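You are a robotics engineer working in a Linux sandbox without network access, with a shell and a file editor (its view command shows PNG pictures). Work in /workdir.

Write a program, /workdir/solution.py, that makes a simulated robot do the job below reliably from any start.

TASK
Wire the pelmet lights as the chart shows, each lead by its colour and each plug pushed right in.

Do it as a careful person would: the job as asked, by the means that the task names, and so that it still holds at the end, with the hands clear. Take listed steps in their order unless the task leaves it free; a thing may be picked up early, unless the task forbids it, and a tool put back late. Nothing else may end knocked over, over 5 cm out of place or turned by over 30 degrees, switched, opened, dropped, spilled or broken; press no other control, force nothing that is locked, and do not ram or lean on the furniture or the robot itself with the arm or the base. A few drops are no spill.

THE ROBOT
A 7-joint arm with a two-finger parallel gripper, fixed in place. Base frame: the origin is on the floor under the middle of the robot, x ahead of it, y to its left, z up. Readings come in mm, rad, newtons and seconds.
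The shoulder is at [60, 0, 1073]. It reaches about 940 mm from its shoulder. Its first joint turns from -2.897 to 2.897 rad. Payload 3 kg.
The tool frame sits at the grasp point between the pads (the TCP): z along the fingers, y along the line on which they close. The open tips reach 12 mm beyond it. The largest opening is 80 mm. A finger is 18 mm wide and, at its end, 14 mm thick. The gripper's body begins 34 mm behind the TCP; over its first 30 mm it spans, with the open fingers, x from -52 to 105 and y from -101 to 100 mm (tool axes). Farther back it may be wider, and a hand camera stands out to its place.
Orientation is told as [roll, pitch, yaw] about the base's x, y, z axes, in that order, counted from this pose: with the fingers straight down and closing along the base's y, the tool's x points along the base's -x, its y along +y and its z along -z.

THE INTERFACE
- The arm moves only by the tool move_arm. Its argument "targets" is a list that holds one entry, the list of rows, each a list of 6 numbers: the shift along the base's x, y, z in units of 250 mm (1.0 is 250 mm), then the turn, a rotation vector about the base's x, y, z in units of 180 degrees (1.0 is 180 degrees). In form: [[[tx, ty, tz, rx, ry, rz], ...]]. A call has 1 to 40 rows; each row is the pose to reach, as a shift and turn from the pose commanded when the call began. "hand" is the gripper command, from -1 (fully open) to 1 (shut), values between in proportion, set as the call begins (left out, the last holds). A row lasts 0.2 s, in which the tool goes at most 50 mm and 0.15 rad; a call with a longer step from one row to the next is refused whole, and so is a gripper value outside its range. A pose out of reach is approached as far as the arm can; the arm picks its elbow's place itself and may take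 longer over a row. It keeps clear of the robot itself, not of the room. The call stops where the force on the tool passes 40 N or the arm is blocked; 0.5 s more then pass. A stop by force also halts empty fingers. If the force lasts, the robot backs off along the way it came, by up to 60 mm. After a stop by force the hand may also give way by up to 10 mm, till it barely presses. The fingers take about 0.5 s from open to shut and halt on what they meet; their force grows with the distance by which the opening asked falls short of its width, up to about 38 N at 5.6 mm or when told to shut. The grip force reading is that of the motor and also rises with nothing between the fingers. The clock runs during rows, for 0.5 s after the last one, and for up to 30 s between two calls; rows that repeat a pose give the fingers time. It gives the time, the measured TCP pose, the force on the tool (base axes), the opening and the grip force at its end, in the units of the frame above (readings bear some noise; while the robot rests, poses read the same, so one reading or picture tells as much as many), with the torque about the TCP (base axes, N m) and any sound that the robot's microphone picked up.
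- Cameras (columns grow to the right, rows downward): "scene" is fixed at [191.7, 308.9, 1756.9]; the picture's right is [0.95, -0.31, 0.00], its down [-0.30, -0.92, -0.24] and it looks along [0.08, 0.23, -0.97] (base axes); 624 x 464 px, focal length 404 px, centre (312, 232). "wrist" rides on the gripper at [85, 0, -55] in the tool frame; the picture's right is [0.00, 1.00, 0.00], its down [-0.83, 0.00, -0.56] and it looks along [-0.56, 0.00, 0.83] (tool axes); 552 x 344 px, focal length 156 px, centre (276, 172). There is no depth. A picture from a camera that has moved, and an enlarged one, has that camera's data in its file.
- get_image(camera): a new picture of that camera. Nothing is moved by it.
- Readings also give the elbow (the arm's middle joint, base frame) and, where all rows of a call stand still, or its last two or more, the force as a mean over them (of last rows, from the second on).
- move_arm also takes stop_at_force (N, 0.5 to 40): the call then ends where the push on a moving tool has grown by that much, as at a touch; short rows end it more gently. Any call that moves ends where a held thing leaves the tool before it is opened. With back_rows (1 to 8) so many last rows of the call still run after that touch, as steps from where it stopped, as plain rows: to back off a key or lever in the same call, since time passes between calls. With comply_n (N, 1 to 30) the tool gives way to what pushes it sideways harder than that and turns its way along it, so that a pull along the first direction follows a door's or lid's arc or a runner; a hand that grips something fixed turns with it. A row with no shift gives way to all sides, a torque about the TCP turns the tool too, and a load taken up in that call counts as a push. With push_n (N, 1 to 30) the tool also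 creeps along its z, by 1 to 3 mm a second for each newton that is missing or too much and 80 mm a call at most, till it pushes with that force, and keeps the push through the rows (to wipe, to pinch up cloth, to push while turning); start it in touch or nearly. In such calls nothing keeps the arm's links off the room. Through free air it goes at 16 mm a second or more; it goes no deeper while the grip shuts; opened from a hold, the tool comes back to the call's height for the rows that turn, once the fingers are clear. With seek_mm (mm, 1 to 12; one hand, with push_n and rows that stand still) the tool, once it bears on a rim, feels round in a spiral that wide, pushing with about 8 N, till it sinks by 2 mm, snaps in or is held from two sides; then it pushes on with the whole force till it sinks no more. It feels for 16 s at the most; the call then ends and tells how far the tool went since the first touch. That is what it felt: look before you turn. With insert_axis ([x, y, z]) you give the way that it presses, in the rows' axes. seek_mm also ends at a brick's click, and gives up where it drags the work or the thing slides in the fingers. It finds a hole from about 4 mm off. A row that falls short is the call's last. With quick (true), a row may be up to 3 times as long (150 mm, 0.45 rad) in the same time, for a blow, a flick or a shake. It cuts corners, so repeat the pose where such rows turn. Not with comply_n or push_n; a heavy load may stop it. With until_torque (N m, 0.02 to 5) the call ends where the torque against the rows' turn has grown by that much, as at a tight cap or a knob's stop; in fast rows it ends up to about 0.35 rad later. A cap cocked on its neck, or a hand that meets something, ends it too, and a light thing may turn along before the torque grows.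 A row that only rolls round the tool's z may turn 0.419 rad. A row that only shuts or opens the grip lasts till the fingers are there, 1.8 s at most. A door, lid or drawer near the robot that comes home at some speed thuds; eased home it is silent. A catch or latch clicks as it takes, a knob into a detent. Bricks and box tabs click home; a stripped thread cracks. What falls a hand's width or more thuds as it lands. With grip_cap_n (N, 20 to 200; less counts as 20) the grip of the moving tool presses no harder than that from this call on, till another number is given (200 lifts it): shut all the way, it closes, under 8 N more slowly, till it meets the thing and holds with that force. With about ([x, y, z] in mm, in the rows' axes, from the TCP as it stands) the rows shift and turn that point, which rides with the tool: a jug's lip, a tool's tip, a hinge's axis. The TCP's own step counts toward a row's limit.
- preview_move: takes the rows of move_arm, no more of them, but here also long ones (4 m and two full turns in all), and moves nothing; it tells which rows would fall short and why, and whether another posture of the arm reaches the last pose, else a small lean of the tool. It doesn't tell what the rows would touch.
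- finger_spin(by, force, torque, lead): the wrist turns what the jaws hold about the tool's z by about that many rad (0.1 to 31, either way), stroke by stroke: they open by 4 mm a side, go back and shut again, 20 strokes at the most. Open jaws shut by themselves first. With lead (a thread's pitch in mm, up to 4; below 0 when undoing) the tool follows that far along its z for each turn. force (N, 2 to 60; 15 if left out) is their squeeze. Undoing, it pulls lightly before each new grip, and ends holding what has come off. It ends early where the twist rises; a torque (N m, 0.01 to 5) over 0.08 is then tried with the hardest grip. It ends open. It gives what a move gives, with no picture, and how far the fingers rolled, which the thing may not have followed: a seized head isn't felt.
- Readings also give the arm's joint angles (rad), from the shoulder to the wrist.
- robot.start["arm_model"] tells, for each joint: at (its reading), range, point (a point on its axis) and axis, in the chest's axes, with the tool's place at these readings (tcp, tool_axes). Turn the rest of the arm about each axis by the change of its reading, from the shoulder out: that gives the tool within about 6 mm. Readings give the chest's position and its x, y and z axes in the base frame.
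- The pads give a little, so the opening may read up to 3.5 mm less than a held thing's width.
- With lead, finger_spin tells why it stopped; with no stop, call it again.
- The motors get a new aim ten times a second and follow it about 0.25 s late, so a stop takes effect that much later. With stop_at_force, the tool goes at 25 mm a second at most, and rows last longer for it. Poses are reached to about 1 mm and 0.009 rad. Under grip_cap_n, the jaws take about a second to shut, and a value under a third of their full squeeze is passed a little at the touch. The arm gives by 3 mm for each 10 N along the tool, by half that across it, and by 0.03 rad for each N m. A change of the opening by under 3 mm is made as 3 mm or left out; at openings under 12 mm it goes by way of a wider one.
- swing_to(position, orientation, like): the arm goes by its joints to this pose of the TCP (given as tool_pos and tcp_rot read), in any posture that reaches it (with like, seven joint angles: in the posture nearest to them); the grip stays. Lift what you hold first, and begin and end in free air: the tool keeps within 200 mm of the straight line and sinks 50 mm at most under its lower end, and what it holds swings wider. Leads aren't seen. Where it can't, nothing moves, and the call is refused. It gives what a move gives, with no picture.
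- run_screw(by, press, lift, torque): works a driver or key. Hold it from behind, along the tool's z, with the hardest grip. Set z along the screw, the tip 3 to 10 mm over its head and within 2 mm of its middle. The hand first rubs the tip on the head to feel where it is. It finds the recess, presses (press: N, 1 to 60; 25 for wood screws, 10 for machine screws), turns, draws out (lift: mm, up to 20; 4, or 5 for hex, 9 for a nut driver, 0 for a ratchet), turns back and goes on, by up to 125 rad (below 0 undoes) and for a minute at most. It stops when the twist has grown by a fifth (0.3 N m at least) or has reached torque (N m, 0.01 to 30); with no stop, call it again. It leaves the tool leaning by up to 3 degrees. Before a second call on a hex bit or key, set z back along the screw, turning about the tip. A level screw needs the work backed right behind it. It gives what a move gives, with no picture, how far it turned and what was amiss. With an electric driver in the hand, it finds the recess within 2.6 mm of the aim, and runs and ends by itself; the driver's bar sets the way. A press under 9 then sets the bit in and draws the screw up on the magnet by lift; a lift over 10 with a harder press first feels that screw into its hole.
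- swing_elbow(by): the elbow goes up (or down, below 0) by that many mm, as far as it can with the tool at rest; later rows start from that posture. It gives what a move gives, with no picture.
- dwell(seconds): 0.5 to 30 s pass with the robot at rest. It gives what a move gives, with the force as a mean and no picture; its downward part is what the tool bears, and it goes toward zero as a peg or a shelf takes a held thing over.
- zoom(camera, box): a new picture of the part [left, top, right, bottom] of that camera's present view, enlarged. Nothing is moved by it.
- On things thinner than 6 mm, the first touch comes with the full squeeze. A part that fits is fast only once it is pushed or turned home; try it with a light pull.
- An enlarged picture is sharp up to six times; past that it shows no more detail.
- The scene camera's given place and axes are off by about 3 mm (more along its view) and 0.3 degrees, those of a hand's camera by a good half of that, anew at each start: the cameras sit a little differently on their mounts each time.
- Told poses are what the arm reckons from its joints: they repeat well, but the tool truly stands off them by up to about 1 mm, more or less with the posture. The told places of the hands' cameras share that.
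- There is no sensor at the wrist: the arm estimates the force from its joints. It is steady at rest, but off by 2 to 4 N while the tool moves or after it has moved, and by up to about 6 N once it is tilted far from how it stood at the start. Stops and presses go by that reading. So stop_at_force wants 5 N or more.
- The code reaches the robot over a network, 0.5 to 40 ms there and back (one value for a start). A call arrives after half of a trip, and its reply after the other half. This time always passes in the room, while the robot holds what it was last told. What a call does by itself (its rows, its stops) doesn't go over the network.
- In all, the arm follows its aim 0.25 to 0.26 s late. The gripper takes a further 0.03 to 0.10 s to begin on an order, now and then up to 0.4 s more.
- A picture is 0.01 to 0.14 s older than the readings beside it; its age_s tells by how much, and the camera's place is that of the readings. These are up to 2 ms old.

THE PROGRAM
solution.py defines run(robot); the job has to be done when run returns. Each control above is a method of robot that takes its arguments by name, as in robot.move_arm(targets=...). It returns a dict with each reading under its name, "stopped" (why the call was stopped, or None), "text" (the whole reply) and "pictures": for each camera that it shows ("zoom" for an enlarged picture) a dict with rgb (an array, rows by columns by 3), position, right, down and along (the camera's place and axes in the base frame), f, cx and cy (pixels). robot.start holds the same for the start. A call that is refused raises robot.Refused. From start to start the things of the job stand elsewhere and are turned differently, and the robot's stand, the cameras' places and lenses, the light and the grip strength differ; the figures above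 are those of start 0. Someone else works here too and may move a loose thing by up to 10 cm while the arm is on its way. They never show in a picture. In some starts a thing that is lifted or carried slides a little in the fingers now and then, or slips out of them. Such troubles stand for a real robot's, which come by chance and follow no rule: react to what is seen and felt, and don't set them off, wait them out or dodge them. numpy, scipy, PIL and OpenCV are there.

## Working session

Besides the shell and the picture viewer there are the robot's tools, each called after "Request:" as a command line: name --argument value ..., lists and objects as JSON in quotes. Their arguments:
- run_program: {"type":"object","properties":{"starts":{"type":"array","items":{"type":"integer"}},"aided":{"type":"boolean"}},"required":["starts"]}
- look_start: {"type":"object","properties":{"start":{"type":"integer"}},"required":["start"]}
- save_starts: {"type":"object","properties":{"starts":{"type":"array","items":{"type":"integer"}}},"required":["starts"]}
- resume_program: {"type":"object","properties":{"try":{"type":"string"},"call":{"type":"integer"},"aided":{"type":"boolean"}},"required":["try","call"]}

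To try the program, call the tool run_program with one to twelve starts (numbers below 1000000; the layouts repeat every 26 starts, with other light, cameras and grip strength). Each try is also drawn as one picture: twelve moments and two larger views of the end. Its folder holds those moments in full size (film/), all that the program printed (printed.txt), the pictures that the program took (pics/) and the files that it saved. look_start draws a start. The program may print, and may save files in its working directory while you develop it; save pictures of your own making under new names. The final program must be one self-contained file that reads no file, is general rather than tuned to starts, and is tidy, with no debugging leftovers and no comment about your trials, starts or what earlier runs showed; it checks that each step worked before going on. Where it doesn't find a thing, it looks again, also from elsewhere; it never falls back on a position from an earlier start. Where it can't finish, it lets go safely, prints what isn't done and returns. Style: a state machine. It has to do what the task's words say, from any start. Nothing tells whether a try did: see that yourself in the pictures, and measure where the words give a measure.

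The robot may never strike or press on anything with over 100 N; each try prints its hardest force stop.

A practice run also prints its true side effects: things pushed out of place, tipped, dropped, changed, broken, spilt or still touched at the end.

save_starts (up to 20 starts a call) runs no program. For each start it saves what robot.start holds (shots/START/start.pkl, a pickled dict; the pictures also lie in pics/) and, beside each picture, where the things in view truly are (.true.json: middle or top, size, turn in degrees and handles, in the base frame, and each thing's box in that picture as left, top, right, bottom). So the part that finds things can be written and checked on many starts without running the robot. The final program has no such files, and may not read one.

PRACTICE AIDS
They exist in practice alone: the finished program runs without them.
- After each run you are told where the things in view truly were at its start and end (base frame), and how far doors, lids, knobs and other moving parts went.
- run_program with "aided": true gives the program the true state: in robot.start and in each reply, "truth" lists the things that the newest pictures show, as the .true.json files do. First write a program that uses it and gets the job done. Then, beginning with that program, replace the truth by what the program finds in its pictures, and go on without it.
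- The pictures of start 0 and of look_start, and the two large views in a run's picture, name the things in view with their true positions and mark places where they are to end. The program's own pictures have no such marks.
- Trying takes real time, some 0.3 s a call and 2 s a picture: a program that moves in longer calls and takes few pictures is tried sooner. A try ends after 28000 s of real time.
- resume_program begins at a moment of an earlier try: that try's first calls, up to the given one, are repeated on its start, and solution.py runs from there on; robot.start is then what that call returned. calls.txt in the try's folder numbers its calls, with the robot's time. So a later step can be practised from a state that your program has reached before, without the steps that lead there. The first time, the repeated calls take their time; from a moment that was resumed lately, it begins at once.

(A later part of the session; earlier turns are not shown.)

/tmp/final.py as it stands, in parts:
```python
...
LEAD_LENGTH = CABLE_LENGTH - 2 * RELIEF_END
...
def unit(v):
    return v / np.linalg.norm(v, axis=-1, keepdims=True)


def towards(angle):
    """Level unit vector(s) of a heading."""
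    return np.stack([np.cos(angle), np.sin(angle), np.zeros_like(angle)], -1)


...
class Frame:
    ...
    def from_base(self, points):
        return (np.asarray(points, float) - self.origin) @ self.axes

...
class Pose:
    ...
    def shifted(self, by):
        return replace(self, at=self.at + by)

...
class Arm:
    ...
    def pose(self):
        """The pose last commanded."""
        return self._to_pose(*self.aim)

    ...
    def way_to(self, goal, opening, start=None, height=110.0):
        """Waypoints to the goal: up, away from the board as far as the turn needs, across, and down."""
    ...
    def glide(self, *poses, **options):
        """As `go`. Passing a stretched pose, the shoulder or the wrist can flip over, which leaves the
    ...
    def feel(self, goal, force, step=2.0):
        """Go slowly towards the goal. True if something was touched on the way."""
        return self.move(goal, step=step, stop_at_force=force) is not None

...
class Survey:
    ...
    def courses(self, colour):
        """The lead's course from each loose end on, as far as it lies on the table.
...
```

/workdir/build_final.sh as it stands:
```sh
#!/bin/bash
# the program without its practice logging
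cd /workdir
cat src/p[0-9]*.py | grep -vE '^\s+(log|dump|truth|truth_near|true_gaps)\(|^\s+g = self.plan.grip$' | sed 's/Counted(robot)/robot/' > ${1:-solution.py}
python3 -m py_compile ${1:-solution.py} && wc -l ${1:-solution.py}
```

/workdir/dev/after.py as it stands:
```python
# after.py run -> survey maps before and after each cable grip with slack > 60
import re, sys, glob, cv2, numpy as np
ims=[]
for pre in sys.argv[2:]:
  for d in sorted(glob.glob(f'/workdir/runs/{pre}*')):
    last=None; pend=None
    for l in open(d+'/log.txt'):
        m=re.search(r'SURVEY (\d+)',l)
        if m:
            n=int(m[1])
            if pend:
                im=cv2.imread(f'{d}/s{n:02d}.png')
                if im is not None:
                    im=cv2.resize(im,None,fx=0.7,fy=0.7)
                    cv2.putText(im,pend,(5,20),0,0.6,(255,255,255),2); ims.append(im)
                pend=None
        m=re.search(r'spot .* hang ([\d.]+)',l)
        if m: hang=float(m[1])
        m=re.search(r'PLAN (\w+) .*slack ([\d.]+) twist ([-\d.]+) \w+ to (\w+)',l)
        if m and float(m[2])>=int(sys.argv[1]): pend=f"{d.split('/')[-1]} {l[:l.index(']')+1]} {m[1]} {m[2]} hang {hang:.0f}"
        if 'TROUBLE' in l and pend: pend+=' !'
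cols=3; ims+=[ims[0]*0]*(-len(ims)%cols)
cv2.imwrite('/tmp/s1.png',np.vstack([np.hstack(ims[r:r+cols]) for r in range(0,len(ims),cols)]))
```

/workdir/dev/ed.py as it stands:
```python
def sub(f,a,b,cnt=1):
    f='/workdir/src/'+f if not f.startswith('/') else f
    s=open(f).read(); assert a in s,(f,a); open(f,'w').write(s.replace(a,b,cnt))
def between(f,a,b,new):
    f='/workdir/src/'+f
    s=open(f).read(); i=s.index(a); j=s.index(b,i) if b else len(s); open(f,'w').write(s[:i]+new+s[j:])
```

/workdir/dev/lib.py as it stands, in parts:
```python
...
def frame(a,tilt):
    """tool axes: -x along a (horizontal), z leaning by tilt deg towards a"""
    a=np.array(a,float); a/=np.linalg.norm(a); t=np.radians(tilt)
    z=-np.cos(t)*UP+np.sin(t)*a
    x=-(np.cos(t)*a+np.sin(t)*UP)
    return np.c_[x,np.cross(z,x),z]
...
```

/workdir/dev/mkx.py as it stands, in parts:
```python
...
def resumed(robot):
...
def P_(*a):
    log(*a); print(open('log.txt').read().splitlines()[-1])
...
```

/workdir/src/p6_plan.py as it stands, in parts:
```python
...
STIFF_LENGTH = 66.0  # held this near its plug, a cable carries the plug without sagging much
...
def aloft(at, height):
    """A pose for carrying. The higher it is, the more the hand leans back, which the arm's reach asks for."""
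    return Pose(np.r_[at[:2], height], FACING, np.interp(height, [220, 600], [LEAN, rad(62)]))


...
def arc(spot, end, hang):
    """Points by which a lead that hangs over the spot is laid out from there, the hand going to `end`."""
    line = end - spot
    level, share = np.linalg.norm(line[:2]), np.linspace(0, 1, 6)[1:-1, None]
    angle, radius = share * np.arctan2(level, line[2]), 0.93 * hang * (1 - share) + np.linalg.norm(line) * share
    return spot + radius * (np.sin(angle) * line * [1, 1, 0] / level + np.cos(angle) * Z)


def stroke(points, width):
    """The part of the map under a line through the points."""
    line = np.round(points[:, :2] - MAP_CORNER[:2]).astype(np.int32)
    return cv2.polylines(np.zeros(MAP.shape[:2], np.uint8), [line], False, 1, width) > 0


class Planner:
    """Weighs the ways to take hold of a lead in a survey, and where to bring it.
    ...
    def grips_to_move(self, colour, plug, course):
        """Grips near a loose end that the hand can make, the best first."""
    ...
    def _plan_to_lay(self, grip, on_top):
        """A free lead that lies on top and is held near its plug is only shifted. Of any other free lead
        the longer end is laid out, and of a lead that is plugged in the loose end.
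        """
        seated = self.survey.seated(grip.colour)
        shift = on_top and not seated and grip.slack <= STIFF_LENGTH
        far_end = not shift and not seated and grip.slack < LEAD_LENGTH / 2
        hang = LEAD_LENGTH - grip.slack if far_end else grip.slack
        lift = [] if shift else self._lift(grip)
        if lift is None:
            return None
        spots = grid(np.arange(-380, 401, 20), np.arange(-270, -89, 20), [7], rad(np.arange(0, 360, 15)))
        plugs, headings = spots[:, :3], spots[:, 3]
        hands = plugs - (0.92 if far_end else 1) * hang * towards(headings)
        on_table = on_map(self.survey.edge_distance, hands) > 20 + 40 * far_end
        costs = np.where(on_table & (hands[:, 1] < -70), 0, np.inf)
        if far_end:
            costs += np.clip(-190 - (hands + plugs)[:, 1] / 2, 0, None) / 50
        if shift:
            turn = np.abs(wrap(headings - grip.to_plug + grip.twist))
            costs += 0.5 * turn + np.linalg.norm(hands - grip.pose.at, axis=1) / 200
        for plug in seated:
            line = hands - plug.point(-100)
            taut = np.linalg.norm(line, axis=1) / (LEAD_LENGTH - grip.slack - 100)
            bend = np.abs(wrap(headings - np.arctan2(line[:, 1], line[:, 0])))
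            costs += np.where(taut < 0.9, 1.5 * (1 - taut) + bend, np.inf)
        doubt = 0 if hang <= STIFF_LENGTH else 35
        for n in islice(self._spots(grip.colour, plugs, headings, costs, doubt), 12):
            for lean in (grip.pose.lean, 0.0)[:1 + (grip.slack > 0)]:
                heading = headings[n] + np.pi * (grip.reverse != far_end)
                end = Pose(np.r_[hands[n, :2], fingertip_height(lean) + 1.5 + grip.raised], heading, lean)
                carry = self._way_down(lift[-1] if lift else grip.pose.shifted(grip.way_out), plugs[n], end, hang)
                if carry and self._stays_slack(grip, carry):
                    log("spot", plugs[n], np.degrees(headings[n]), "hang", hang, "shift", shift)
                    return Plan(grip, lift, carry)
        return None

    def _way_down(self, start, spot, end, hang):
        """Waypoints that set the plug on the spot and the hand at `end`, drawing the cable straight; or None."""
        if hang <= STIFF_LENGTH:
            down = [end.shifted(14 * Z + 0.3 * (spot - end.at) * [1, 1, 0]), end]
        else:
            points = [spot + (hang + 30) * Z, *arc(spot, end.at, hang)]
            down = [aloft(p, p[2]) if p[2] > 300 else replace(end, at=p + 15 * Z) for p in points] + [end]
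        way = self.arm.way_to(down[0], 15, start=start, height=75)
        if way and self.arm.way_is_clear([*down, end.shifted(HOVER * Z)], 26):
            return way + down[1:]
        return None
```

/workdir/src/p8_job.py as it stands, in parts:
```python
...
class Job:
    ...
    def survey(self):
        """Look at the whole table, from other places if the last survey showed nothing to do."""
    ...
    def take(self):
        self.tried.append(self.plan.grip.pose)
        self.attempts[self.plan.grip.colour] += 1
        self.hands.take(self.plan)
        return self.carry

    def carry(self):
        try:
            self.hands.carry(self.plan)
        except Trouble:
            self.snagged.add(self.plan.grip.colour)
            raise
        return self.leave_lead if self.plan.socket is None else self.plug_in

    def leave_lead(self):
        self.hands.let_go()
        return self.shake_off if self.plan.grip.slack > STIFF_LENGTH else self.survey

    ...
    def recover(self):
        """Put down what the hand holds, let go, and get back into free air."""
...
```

View /tmp/s1.png

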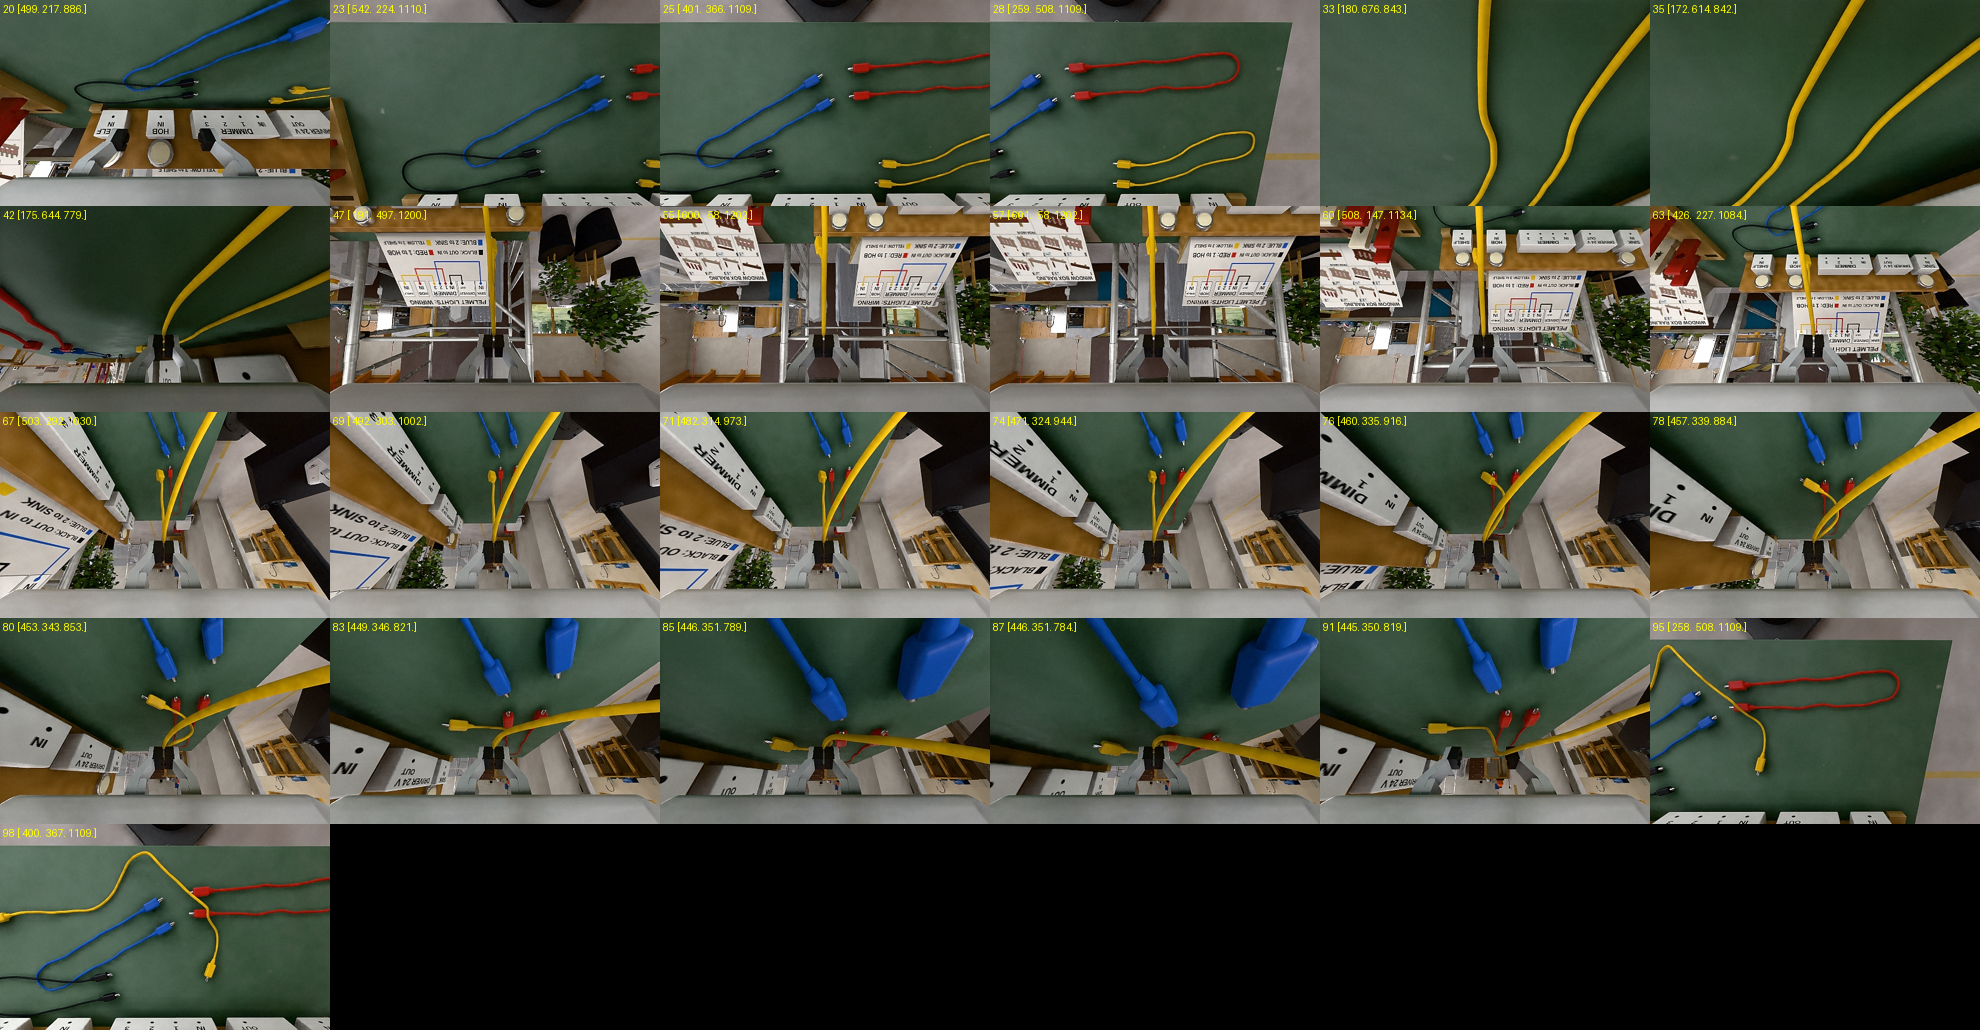

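```bash
cd /workdir; python3 - <<'EOF'
exec(open('dev/ed.py').read())
f='p6_plan.py'
sub(f,'''        hang = LEAD_LENGTH - grip.slack if far_end else grip.slack
''','''        hang = LEAD_LENGTH - grip.slack if far_end else grip.slack
        stub = grip.slack * (grip.slack < hang / 2)
''')
sub(f,'''        hands = plugs - (0.92 if far_end else 1) * hang * towards(headings)
''','''        hands = plugs - (np.sqrt((0.92 * hang) ** 2 - stub ** 2) if far_end else hang) * towards(headings)
''')
sub(f,'''plugs[n], end, hang)
                if carry and''','''plugs[n], end, hang, stub)
                if carry and''')
sub(f,'''                carry = self._way_down(lift[-1] if lift else grip.pose.shifted(grip.way_out), plugs[n], end, hang, stub)
''','''                carry = self._way_down(start, plugs[n], end, hang, stub)
''')
sub(f,'''        doubt = 0 if hang <= STIFF_LENGTH else 35
''','''        start = lift[-1] if lift else grip.pose.shifted(grip.way_out)
        doubt = 0 if hang <= STIFF_LENGTH else 35
''')
between(f,'    def _way_down(','        way = self.arm.way_to(down[0]','''    def _way_down(self, start, spot, end, hang, stub):
        """Waypoints that set the plug on the spot and the hand at `end`, drawing the cable straight; or None.

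        A short end of the length `stub` that hangs from the fingers too would fold under the hand and
        keep the kink. Its plug is set down at `end` instead, and the hand goes back to draw it out.
        """
        if hang <= STIFF_LENGTH:
            down = [end.shifted(14 * Z + 0.3 * (spot - end.at) * [1, 1, 0]), end]
        else:
            turn = end.at + stub * Z
            points = [spot + (hang + 30) * Z, *arc(spot, turn, hang)]
            if stub:
                end = end.shifted(0.8 * stub * unit((spot - end.at) * [1, 1, 0]))
                points += [turn, *arc(np.r_[turn[:2], spot[2]], end.at, stub)]
            down = [aloft(p, p[2]) if p[2] > 300 else replace(end, at=p + 15 * Z) for p in points] + [end]
''')
EOF
cat > dev/x7.py <<'EOF'
def watch(a, colour):
    a.robot.get_image(camera='wrist'); m=a.measured
    out=[]
    for t in a.robot.last.get('truth',[]):
        if t['name']==colour+' plug':
            out += [a.frame.from_base(t['centre'])-m.at, 'tilt', t['tilt']]
    P_('hand', m, *out)

def run(robot):
    job=resumed(robot); a=job.arm
    job.survey()
    for c,want in TESTS:
        pl=Planner(a,job.table,[],set())
        plan=None
        for plug,course in job.table.courses(c):
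            for cost,g in islice(((k,g) for k,g in pl.grips_to_move(c,plug,course) if abs(g.slack-want)<13),6):
                plan=pl._plan_to_lay(g,False)
                if plan: break
            if plan: break
        if not plan: P_('no plan',c,want); continue
        job.plan=p=plan
        P_('PLAN',c,p.grip.pose,'slack',p.grip.slack,'twist',np.degrees(p.grip.twist),p.grip.reverse,'to None')
        try:
            job.hands.take(p)
            a.glide(a.pose.shifted(p.grip.way_out),*p.lift)
            a.glide(*p.carry[:-5]); watch(a,c)
            a.glide(*p.carry[-5:-3]); watch(a,c)
            a.glide(*p.carry[-3:-1],p.carry[-1].shifted(15*Z)); a.feel(p.carry[-1],8); watch(a,c)
            state=job.leave_lead()
        except Trouble as t:
            P_('TROUBLE',t); state=job.recover()
        while state in (job.shake_off,job.survey): state=state()
TESTS=[('yellow',150),('red',66),('black',96),('blue',186)]
EOF
python3 dev/mkx.py 038_start716 dev/x7.py
```

```text
1853 solution.py
```

Request:
resume_program --try "038_start716" --call 16 --aided true

```text
start 716: the program ran to its end; ended at 528 s after 141 calls; force stops 0; side effects: none; picture: runs/042_start716/film.png
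truly, at the start (base frame, mm): black lead middle [706.0, 280.0, 743.0]; black plug middle [570.0, 354.0, 747.0], turned -31.0 degrees; black plug middle [593.0, 394.0, 747.0], turned 152.0 degrees; red lead middle [216.0, 499.0, 743.0]; red plug middle [322.0, 380.0, 747.0], turned 61.0 degrees; red plug middle [352.0, 415.0, 747.0], turned -129.0 degrees; blue lead middle [557.0, 310.0, 743.0]; blue plug middle [400.0, 333.0, 747.0], turned -103.0 degrees; blue plug middle [413.0, 377.0, 747.0], turned -80.0 degrees; yellow lead middle [287.0, 656.0, 743.0]; yellow plug middle [400.0, 558.0, 747.0], turned 127.0 degrees; yellow plug middle [435.0, 588.0, 747.0], turned 131.0 degrees
truly, at the end (base frame, mm): black lead middle [431.0, 445.0, 750.0]; black plug middle [544.0, 317.0, 749.0], turned 67.0 degrees; black plug middle [283.0, 616.0, 747.0], turned -79.0 degrees; red lead middle [405.0, 302.0, 755.0]; red plug middle [572.0, 188.0, 747.0], turned 8.0 degrees; red plug middle [286.0, 487.0, 747.0], turned -137.0 degrees; blue lead middle [498.0, 344.0, 747.0]; blue plug middle [384.0, 422.0, 747.0], turned -132.0 degrees; blue plug middle [492.0, 278.0, 748.0], turned -63.0 degrees; yellow lead middle [481.0, 266.0, 744.0]; yellow plug middle [383.0, 360.0, 747.0], turned 112.0 degrees; yellow plug middle [617.0, 166.0, 747.0], turned -3.0 degrees; wiring chart middle [660.0, 625.0, 1013.0], turned -45.0 degrees
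[7] PLAN yellow (-286.2,-98.7,14.7 h-150 l-25 r0) slack 162.00 twist 0.00 True to None
[31] hand (-12.6,-190.4,193.5 h-0 l-25 r0) [-40.0, 3.2, -158.6] tilt 10 [297.2, 36.9, -188.6] tilt 90
[33] hand (68.2,-190.6,139.4 h-0 l-25 r0) [-121.5, 2.7, -112.5] tilt 62 [215.0, 46.9, -132.5] tilt 97
[36] hand (117.2,-190.0,16.6 h-0 l-25 r0) [-150.7, -17.7, -11.7] tilt 90 [163.8, 52.7, -11.7] tilt 90
[46] PLAN red (-120.8,-241.5,12.0 h4 l0 r0) slack 54.00 twist 0.00 False to None
[66] hand (242.2,-170.6,81.7 h0 l-0 r-0) [29.7, -2.8, -47.8] tilt 20 [-413.6, -18.2, -76.8] tilt 90
[68] hand (216.6,-170.0,61.6 h0 l-0 r-0) [37.7, -5.5, -43.7] tilt 34 [-385.8, -18.1, -56.7] tilt 90
[71] hand (199.1,-169.5,13.4 h0 l-0 r-0) [46.7, -27.2, -7.5] tilt 90 [-367.7, -17.9, -8.5] tilt 90
[80] PLAN black (215.0,-70.3,14.7 h50 l25 r0) slack 90.00 twist 55.00 True to None
[104] hand (123.4,-150.3,121.2 h-180 l25 r0) [50.3, 4.4, -69.3] tilt 25 [-391.0, 43.4, -116.3] tilt 90
[106] hand (79.9,-150.6,87.6 h-180 l25 r0) [53.5, 5.3, -66.7] tilt 28 [-342.6, 52.9, -82.7] tilt 90
[109] hand (51.2,-149.8,16.9 h-180 l25 r0) [80.7, 20.0, -9.0] tilt 91 [-313.9, 52.1, -12.0] tilt 90
[120] PLAN blue (110.6,-151.8,14.7 h-79 l25 r0) slack 198.00 twist 0.00 False to None
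[129] TROUBLE a finger came down on something
```

```bash
cd /workdir; python3 - <<'EOF'
import glob,cv2,numpy as np
fs=sorted(glob.glob('runs/042_start716/s??.png')); ims=[cv2.imread(f) for f in fs]
ims+=[ims[0]*0]*(len(ims)%2)
cv2.imwrite('/tmp/s1.png',np.vstack([np.hstack(ims[i:i+2]) for i in range(0,len(ims),2)])); print(fs)
EOF
```

```text
['runs/042_start716/s01.png', 'runs/042_start716/s02.png', 'runs/042_start716/s03.png', 'runs/042_start716/s04.png', 'runs/042_start716/s05.png']
```

View /tmp/s1.png

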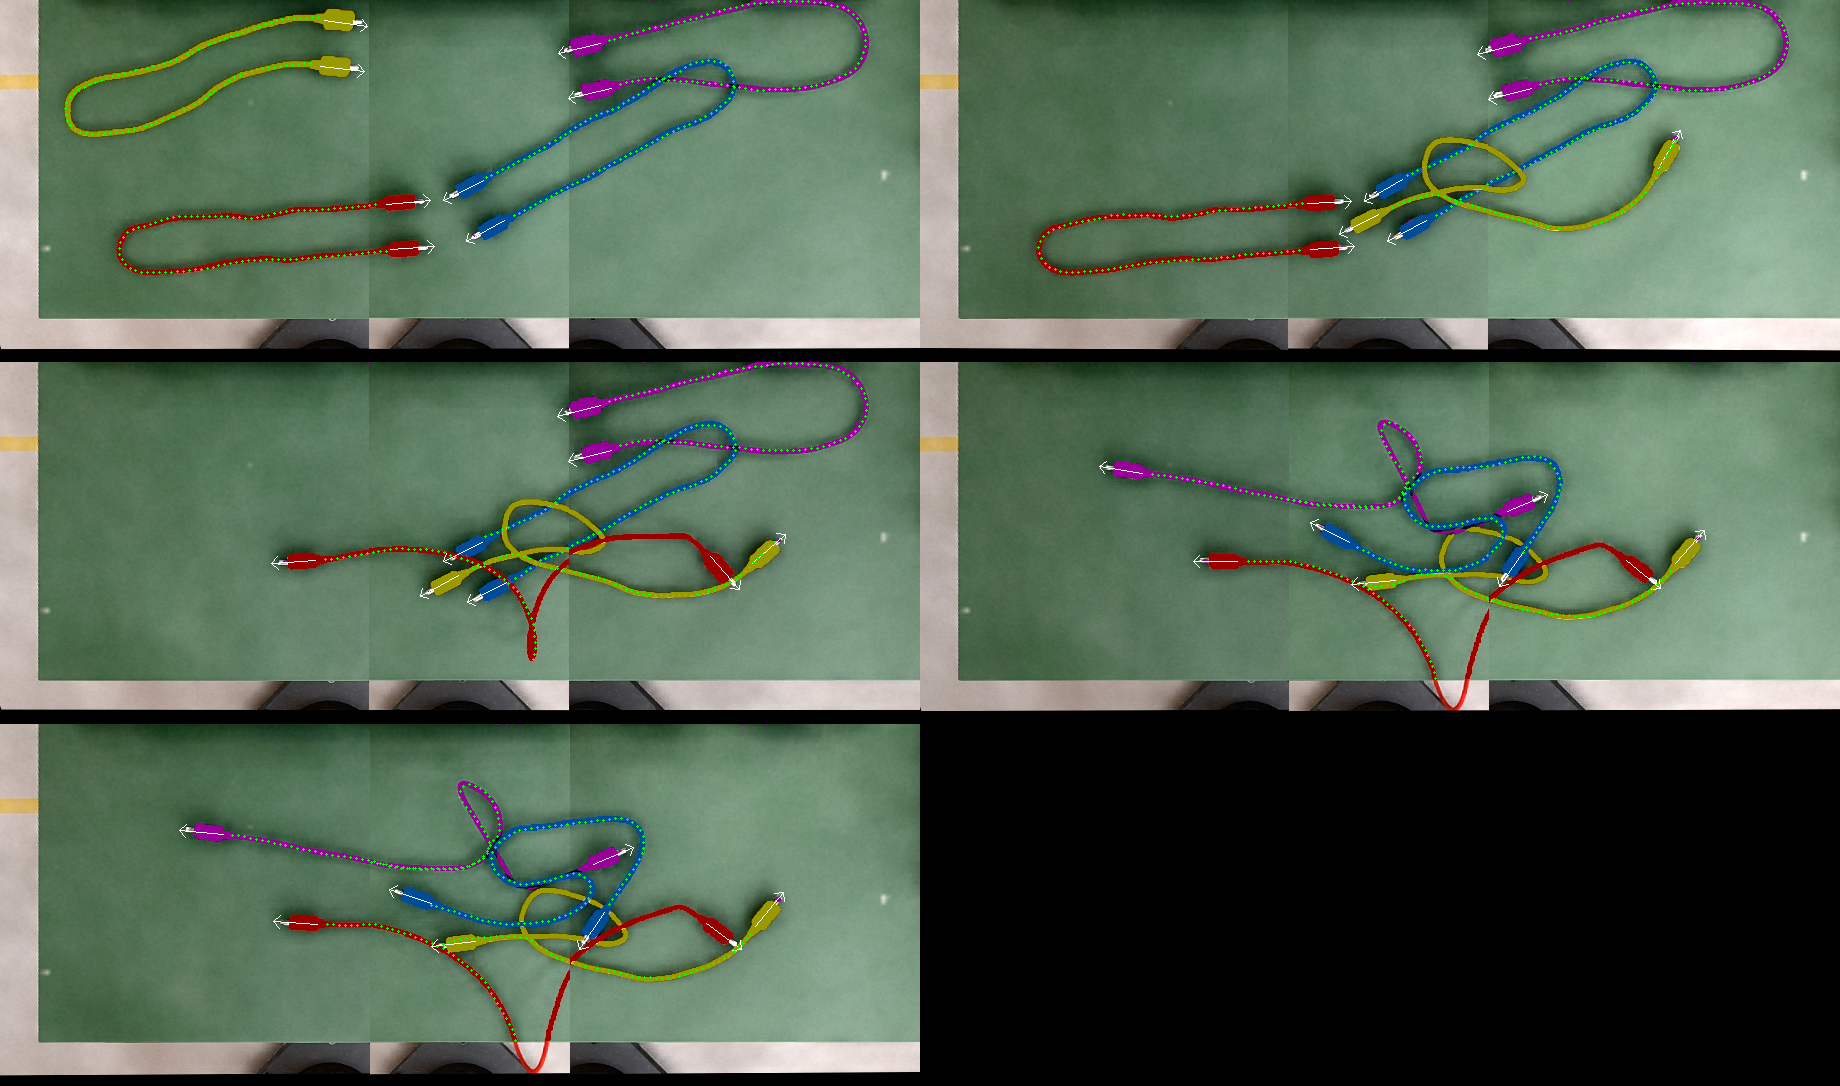

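```bash
cd /workdir; cp old/src_039/p6_plan.py src/p6_plan.py; python3 - <<'EOF'
exec(open('dev/ed.py').read())
f='p6_plan.py'
sub(f,'''def stroke(points, width):''','''def two_arcs(spot, end, hang, stub):
    """As `arc`, for a lead whose other end, `stub` long, hangs from the fingers too.

    Under a hand that came straight down, that end would fold and keep the kink. So its plug is set down
    beside `end`, towards the table's middle, and is then drawn out sideways.
    """
    line = (end - spot)[:2]
    reach = np.linalg.norm(line)
    swerve = np.copysign(min(0.85 * stub, 115) / reach, line[0] * (-175 - end[1]))
    beside = spot + np.sqrt(max(reach ** 2 - stub ** 2, 900)) * towards(np.arctan2(line[1], line[0]) + swerve)
    touch = beside + (stub + 10) * Z
    return [*arc(spot, touch, hang), touch, *arc(beside, end, stub)]


def stroke(points, width):''')
sub(f,'''                carry = self._way_down(lift[-1] if lift else grip.pose.shifted(grip.way_out), plugs[n], end, hang)
''','''                carry = self._way_down(start, plugs[n], end, hang, grip.slack * far_end)
''')
sub(f,'''        doubt = 0 if hang <= STIFF_LENGTH else 35
''','''        start = lift[-1] if lift else grip.pose.shifted(grip.way_out)
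        doubt = 0 if hang <= STIFF_LENGTH else 35
''')
sub(f,'def _way_down(self, start, spot, end, hang):','def _way_down(self, start, spot, end, hang, stub):')
sub(f,'''            points = [spot + (hang + 30) * Z, *arc(spot, end.at, hang)]
''','''            points = two_arcs(spot, end.at, hang, stub) if stub else arc(spot, end.at, hang)
            points = [spot + (hang + 30) * Z, *points]
''')
EOF
sed -i "s/^TESTS=.*/TESTS=[('yellow',150),('red',66),('yellow',110),('red',200)]/" dev/x7.py
python3 dev/mkx.py 038_start716 dev/x7.py
```

```text
1859 solution.py
```

Request:
resume_program --try "038_start716" --call 16 --aided true

```text
start 716: the program ran to its end; ended at 575 s after 156 calls; force stops 0; side effects: none; picture: runs/043_start716/film.png
truly, at the start (base frame, mm): black lead middle [706.0, 280.0, 743.0]; black plug middle [570.0, 354.0, 747.0], turned -31.0 degrees; black plug middle [593.0, 394.0, 747.0], turned 152.0 degrees; red lead middle [216.0, 499.0, 743.0]; red plug middle [322.0, 380.0, 747.0], turned 61.0 degrees; red plug middle [352.0, 415.0, 747.0], turned -129.0 degrees; blue lead middle [557.0, 310.0, 743.0]; blue plug middle [400.0, 333.0, 747.0], turned -103.0 degrees; blue plug middle [413.0, 377.0, 747.0], turned -80.0 degrees; yellow lead middle [287.0, 656.0, 743.0]; yellow plug middle [400.0, 558.0, 747.0], turned 127.0 degrees; yellow plug middle [435.0, 588.0, 747.0], turned 131.0 degrees
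truly, at the end (base frame, mm): black lead middle [705.0, 279.0, 743.0]; black plug middle [570.0, 354.0, 747.0], turned 30.0 degrees; black plug middle [593.0, 394.0, 747.0], turned 152.0 degrees; red lead middle [432.0, 287.0, 766.0]; red plug middle [353.0, 262.0, 747.0], turned -130.0 degrees; red plug middle [616.0, 142.0, 747.0], turned -14.0 degrees; blue lead middle [552.0, 318.0, 743.0]; blue plug middle [392.0, 354.0, 747.0], turned -111.0 degrees; blue plug middle [412.0, 377.0, 747.0], turned -17.0 degrees; yellow lead middle [381.0, 415.0, 759.0]; yellow plug middle [237.0, 536.0, 750.0], turned 96.0 degrees; yellow plug middle [442.0, 263.0, 748.0], turned 123.0 degrees; wiring chart middle [660.0, 625.0, 1013.0], turned -45.0 degrees; heart board middle [827.0, 57.0, 824.0], turned -45.0 degrees; fir board middle [785.0, 14.0, 824.0], turned -45.0 degrees; heart board middle [870.0, 99.0, 824.0], turned -45.0 degrees
[7] PLAN yellow (-266.7,-85.0,14.7 h42 l25 r0) slack 138.00 twist 0.00 False to None
[30] hand (-31.0,-82.0,169.7 h-180 l25 r0) [-26.7, 11.4, -140.8] tilt 11 [335.5, -119.6, -164.8] tilt 90
[32] hand (-53.4,-147.1,123.2 h-180 l25 r0) [-18.5, 73.7, -111.3] tilt 59 [357.9, -54.6, -118.3] tilt 90
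[35] hand (-68.5,-190.0,27.2 h-180 l25 r0) [-18.2, 127.2, -22.3] tilt 90 [373.0, -11.6, -22.3] tilt 90
[46] PLAN red (-120.8,-242.9,12.0 h5 l0 r0) slack 54.00 twist 0.00 False to None
[67] hand (219.6,-216.2,85.7 h-0 l0 r-0) [29.8, -6.7, -47.8] tilt 21 [-404.4, 16.8, -80.8] tilt 90
[69] hand (222.8,-189.8,63.0 h-0 l0 r-0) [28.7, -19.7, -44.1] tilt 33 [-408.3, -8.9, -58.1] tilt 90
[72] hand (224.1,-170.6,13.9 h0 l0 r-0) [30.9, -39.6, -5.0] tilt 94 [-406.9, -15.4, -9.0] tilt 90
[81] PLAN yellow (203.2,-213.5,12.0 h2 l0 r0) slack 102.00 twist 0.00 False to None
[103] hand (101.0,-253.4,134.0 h-0 l0 r-0) [-306.3, 27.8, -118.1] tilt 42 [22.5, 6.3, -96.1] tilt 9
[105] hand (113.2,-203.0,97.4 h-0 l-0 r-0) [-319.9, -24.0, -89.5] tilt 75 [19.6, -34.9, -76.5] tilt 15
[108] hand (120.5,-170.0,14.0 h-0 l0 r-0) [-327.2, -57.0, -6.1] tilt 75 [16.4, -84.9, -6.1] tilt 89
[118] PLAN red (-119.1,-214.8,12.0 h3 l0 r0) slack 198.00 twist 0.00 False to None
[140] hand (58.5,-266.4,229.7 h-180 l0 r0) [-8.5, -3.4, -188.8] tilt 28 [252.4, 69.8, -224.8] tilt 90
[142] hand (4.3,-193.7,151.5 h-180 l0 r0) [23.8, -74.0, -136.6] tilt 48 [306.5, -2.9, -146.6] tilt 90
[145] hand (-13.8,-169.9,27.4 h-180 l0 r0) [32.0, -102.1, -22.5] tilt 90 [324.7, -26.8, -22.5] tilt 90
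```

```bash
cd /workdir; cat > dev/maps.py <<'EOF'
import glob,cv2,sys,numpy as np
fs=sorted(glob.glob(f'/workdir/runs/{sys.argv[1]}/s??.png'))
if len(sys.argv)>2: fs=[f for f in fs if int(sys.argv[2])<=int(f[-6:-4])<=int(sys.argv[3])]
k=1 if len(fs)<=8 else 0.7; c=2 if k==1 else 3
ims=[cv2.putText(cv2.resize(cv2.imread(f),None,fx=k,fy=k),f[-6:-4],(5,20),0,0.6,(255,255,255),2) for f in fs]
ims+=[ims[0]*0]*(-len(ims)%c)
cv2.imwrite('/tmp/s1.png',np.vstack([np.hstack(ims[i:i+c]) for i in range(0,len(ims),c)])); print(len(fs))
EOF
python3 dev/maps.py 043_start716
```

```text
5
```

View /tmp/s1.png

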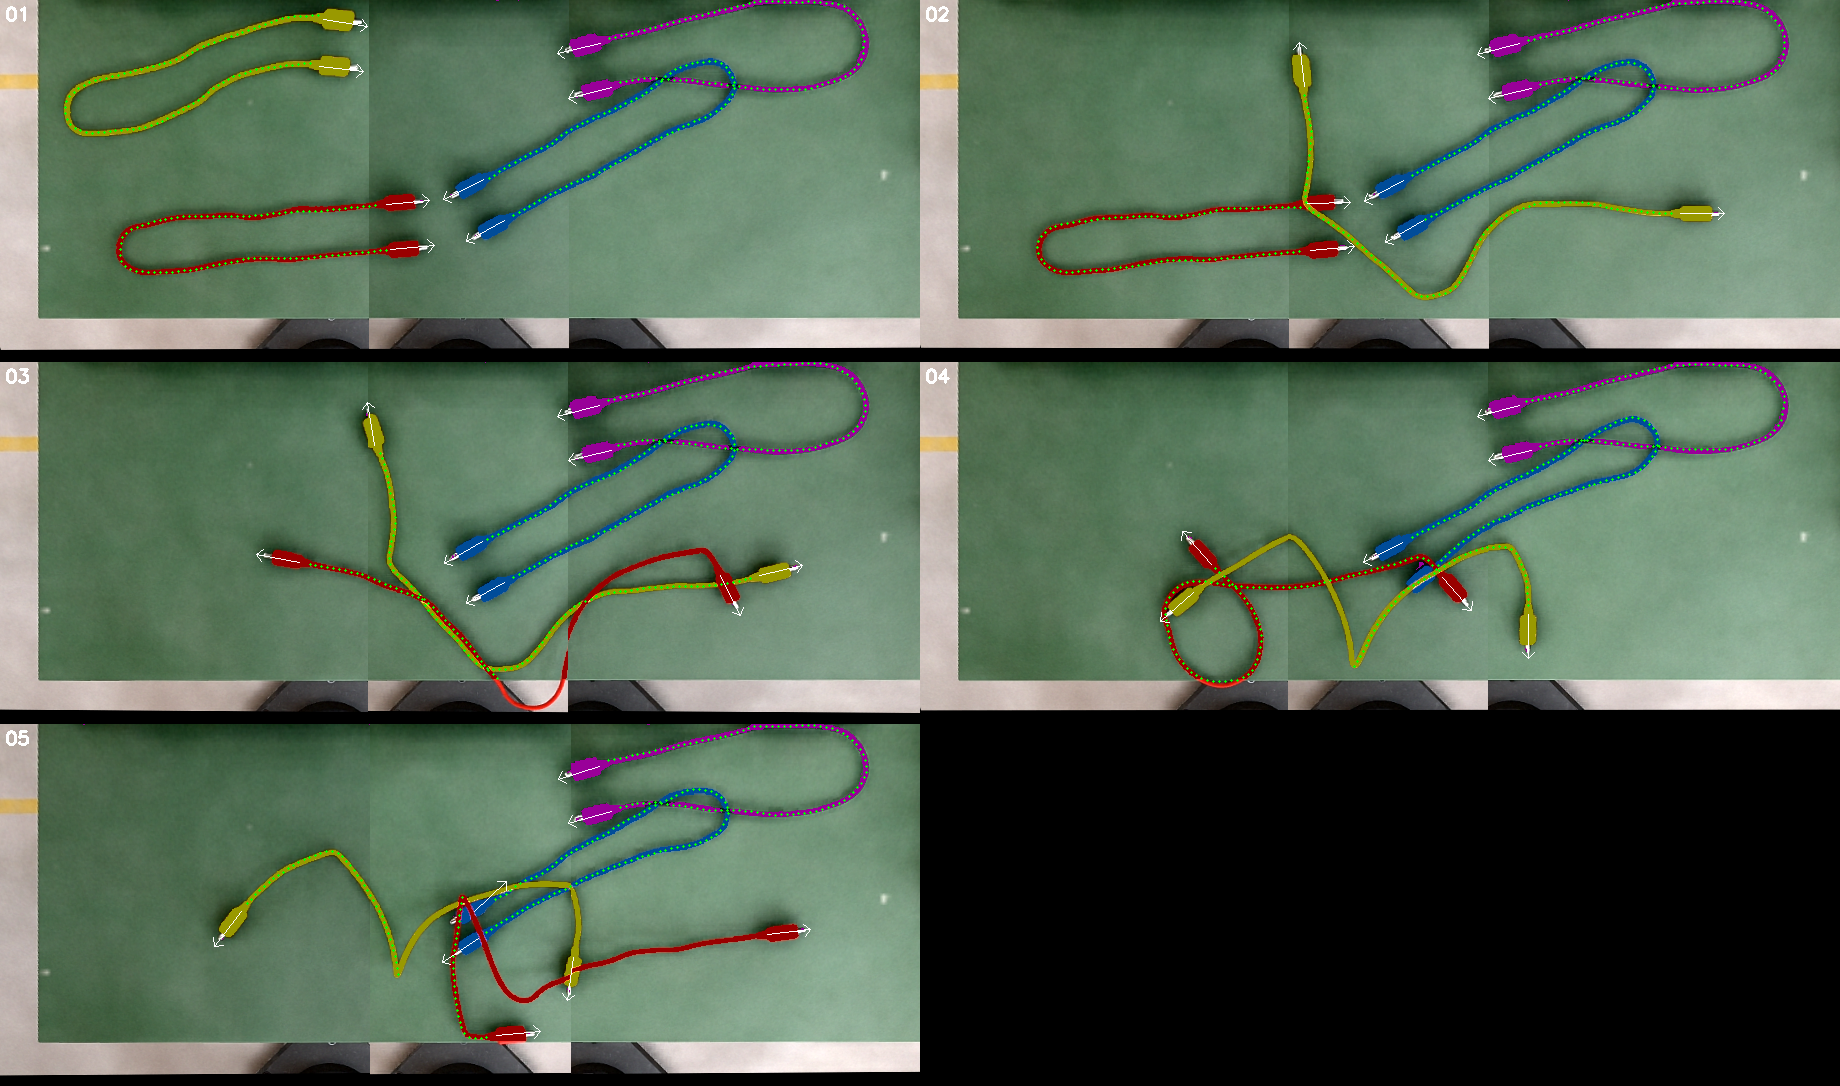

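```bash
cd /workdir; sed -i 's/line\[0\] \* (-175 - end\[1\])/line[0] * (-160 - end[1])/' src/p6_plan.py; sed -i 's/if m and float(m\[2\])>=int(sys.argv\[1\]):/if m and int(sys.argv[1].split("-")[0])<=float(m[2])<=int(sys.argv[1].split("-")[1]):/' dev/after.py; python3 dev/after.py 1-60 038
```

```text
(no output)
```

View /tmp/s1.png

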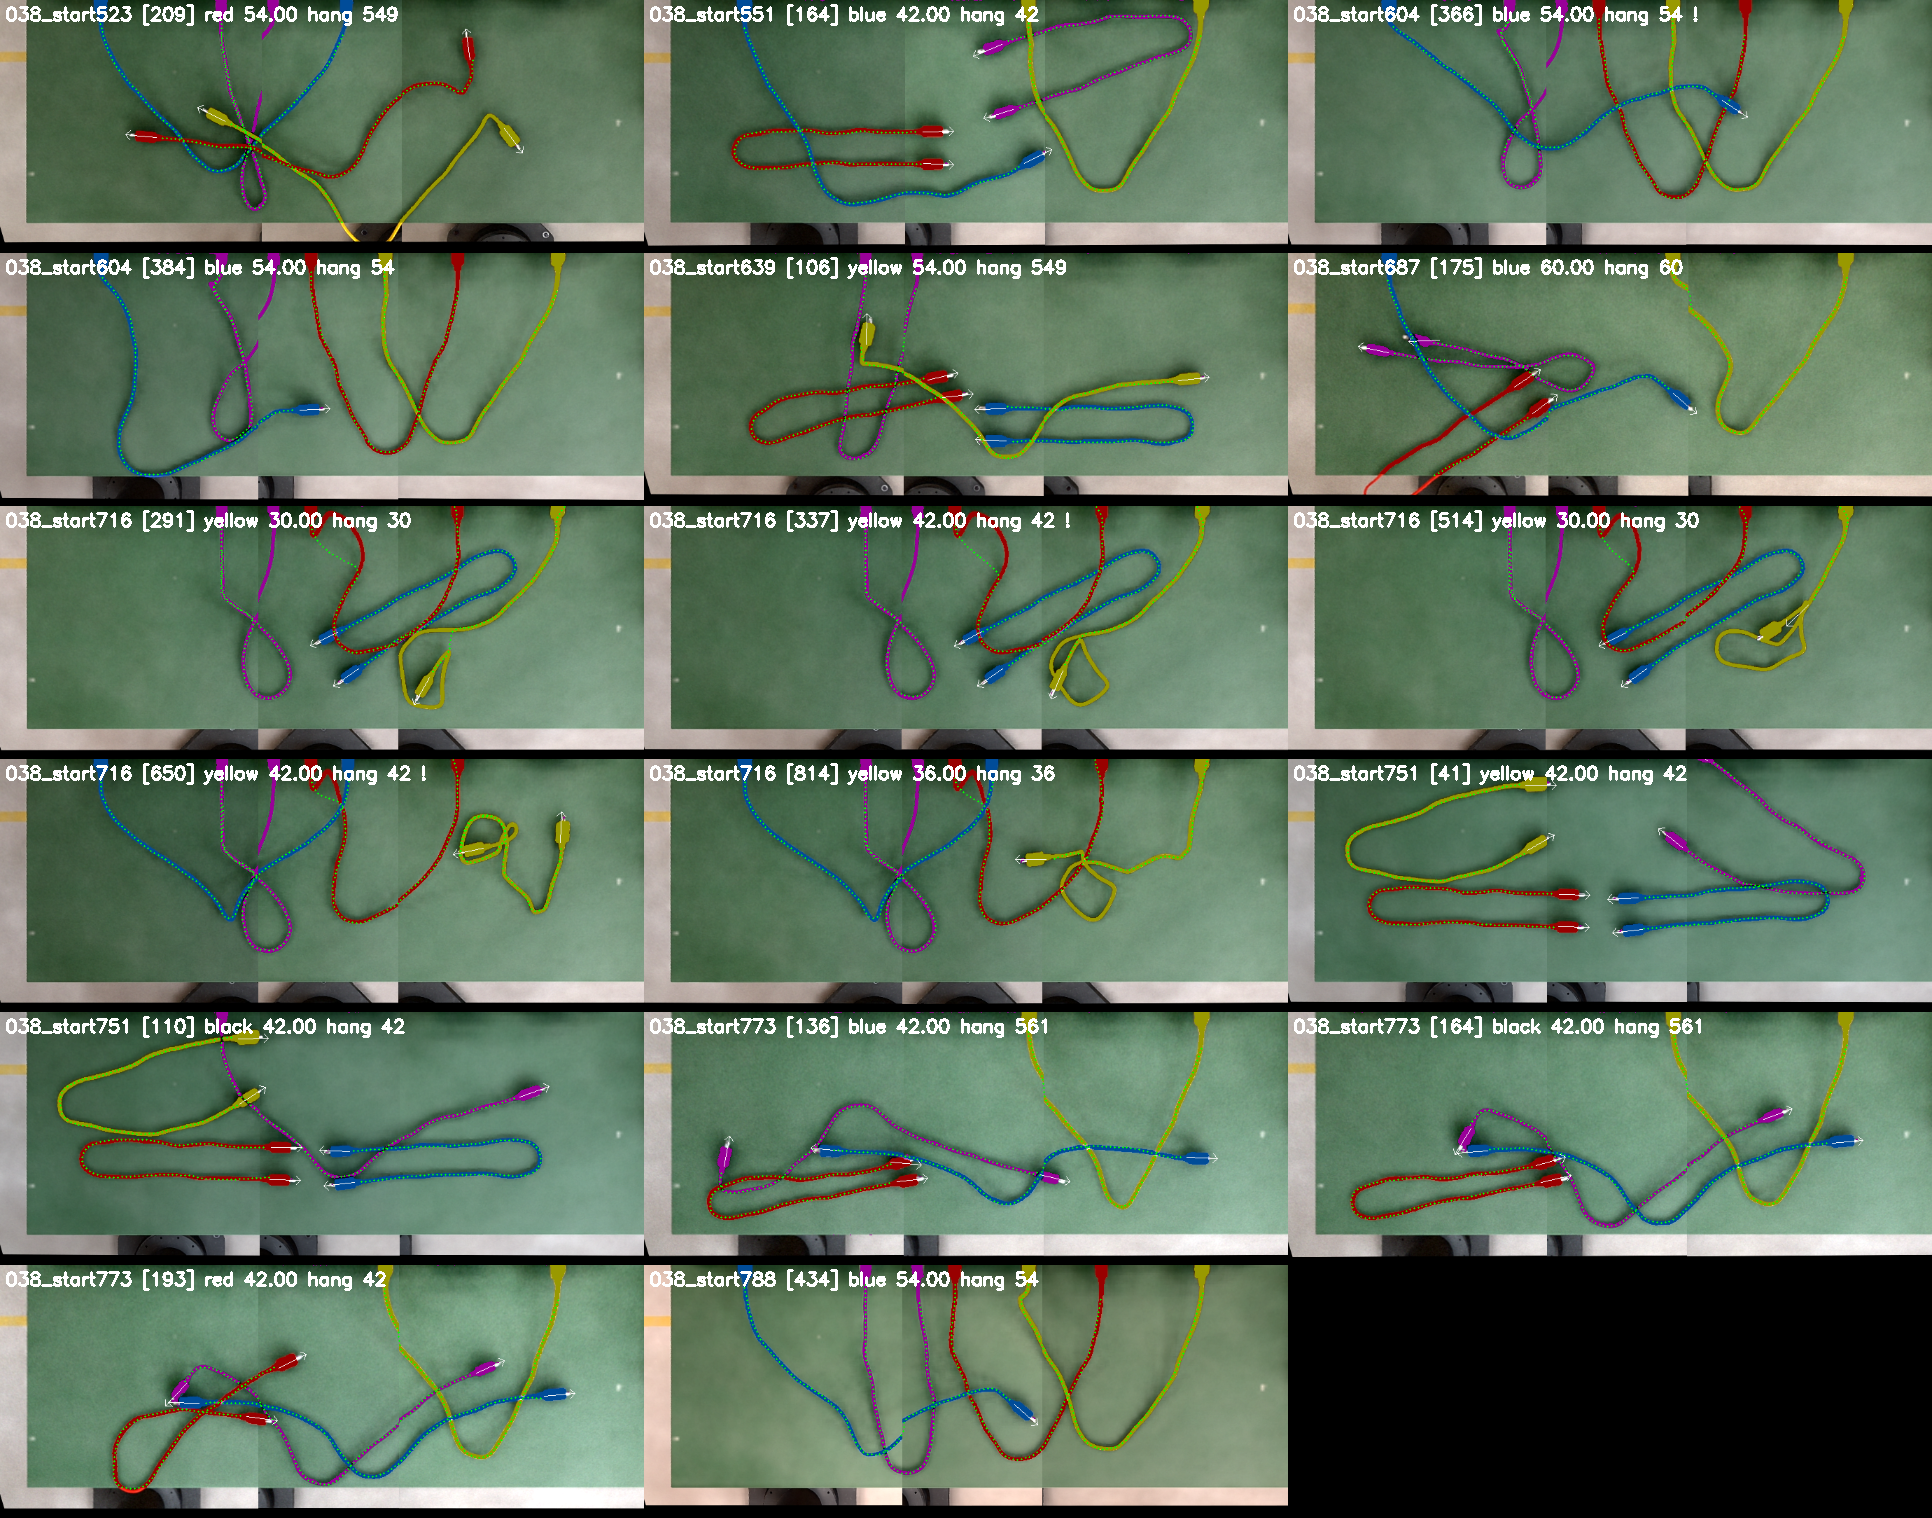

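```bash
cd /workdir; ./build_final.sh; python3 dev/lint.py; diff old/solution_039.py solution.py; awk 'length>120' solution.py | wc -l
```

```text
1696 solution.py
undefined []
1052a1053,1066
> def two_arcs(spot, end, hang, stub):
>     """As `arc`, for a lead whose other end, `stub` long, hangs from the fingers too.
> 
>     Under a hand that came straight down, that end would fold and keep the kink. So its plug is set down
>     beside `end`, towards the table's middle, and is then drawn out sideways.
>     """
>     line = (end - spot)[:2]
>     reach = np.linalg.norm(line)
>     swerve = np.copysign(min(0.85 * stub, 115) / reach, line[0] * (-160 - end[1]))
>     beside = spot + np.sqrt(max(reach ** 2 - stub ** 2, 900)) * towards(np.arctan2(line[1], line[0]) + swerve)
>     touch = beside + (stub + 10) * Z
>     return [*arc(spot, touch, hang), touch, *arc(beside, end, stub)]
> 
> 
1223a1238
>         start = lift[-1] if lift else grip.pose.shifted(grip.way_out)
1229c1244
<                 carry = self._way_down(lift[-1] if lift else grip.pose.shifted(grip.way_out), plugs[n], end, hang)
---
>                 carry = self._way_down(start, plugs[n], end, hang, grip.slack * far_end)
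1234c1249
<     def _way_down(self, start, spot, end, hang):
---
>     def _way_down(self, start, spot, end, hang, stub):
1239c1254,1255
<             points = [spot + (hang + 30) * Z, *arc(spot, end.at, hang)]
---
>             points = two_arcs(spot, end.at, hang, stub) if stub else arc(spot, end.at, hang)
>             points = [spot + (hang + 30) * Z, *points]
0
```

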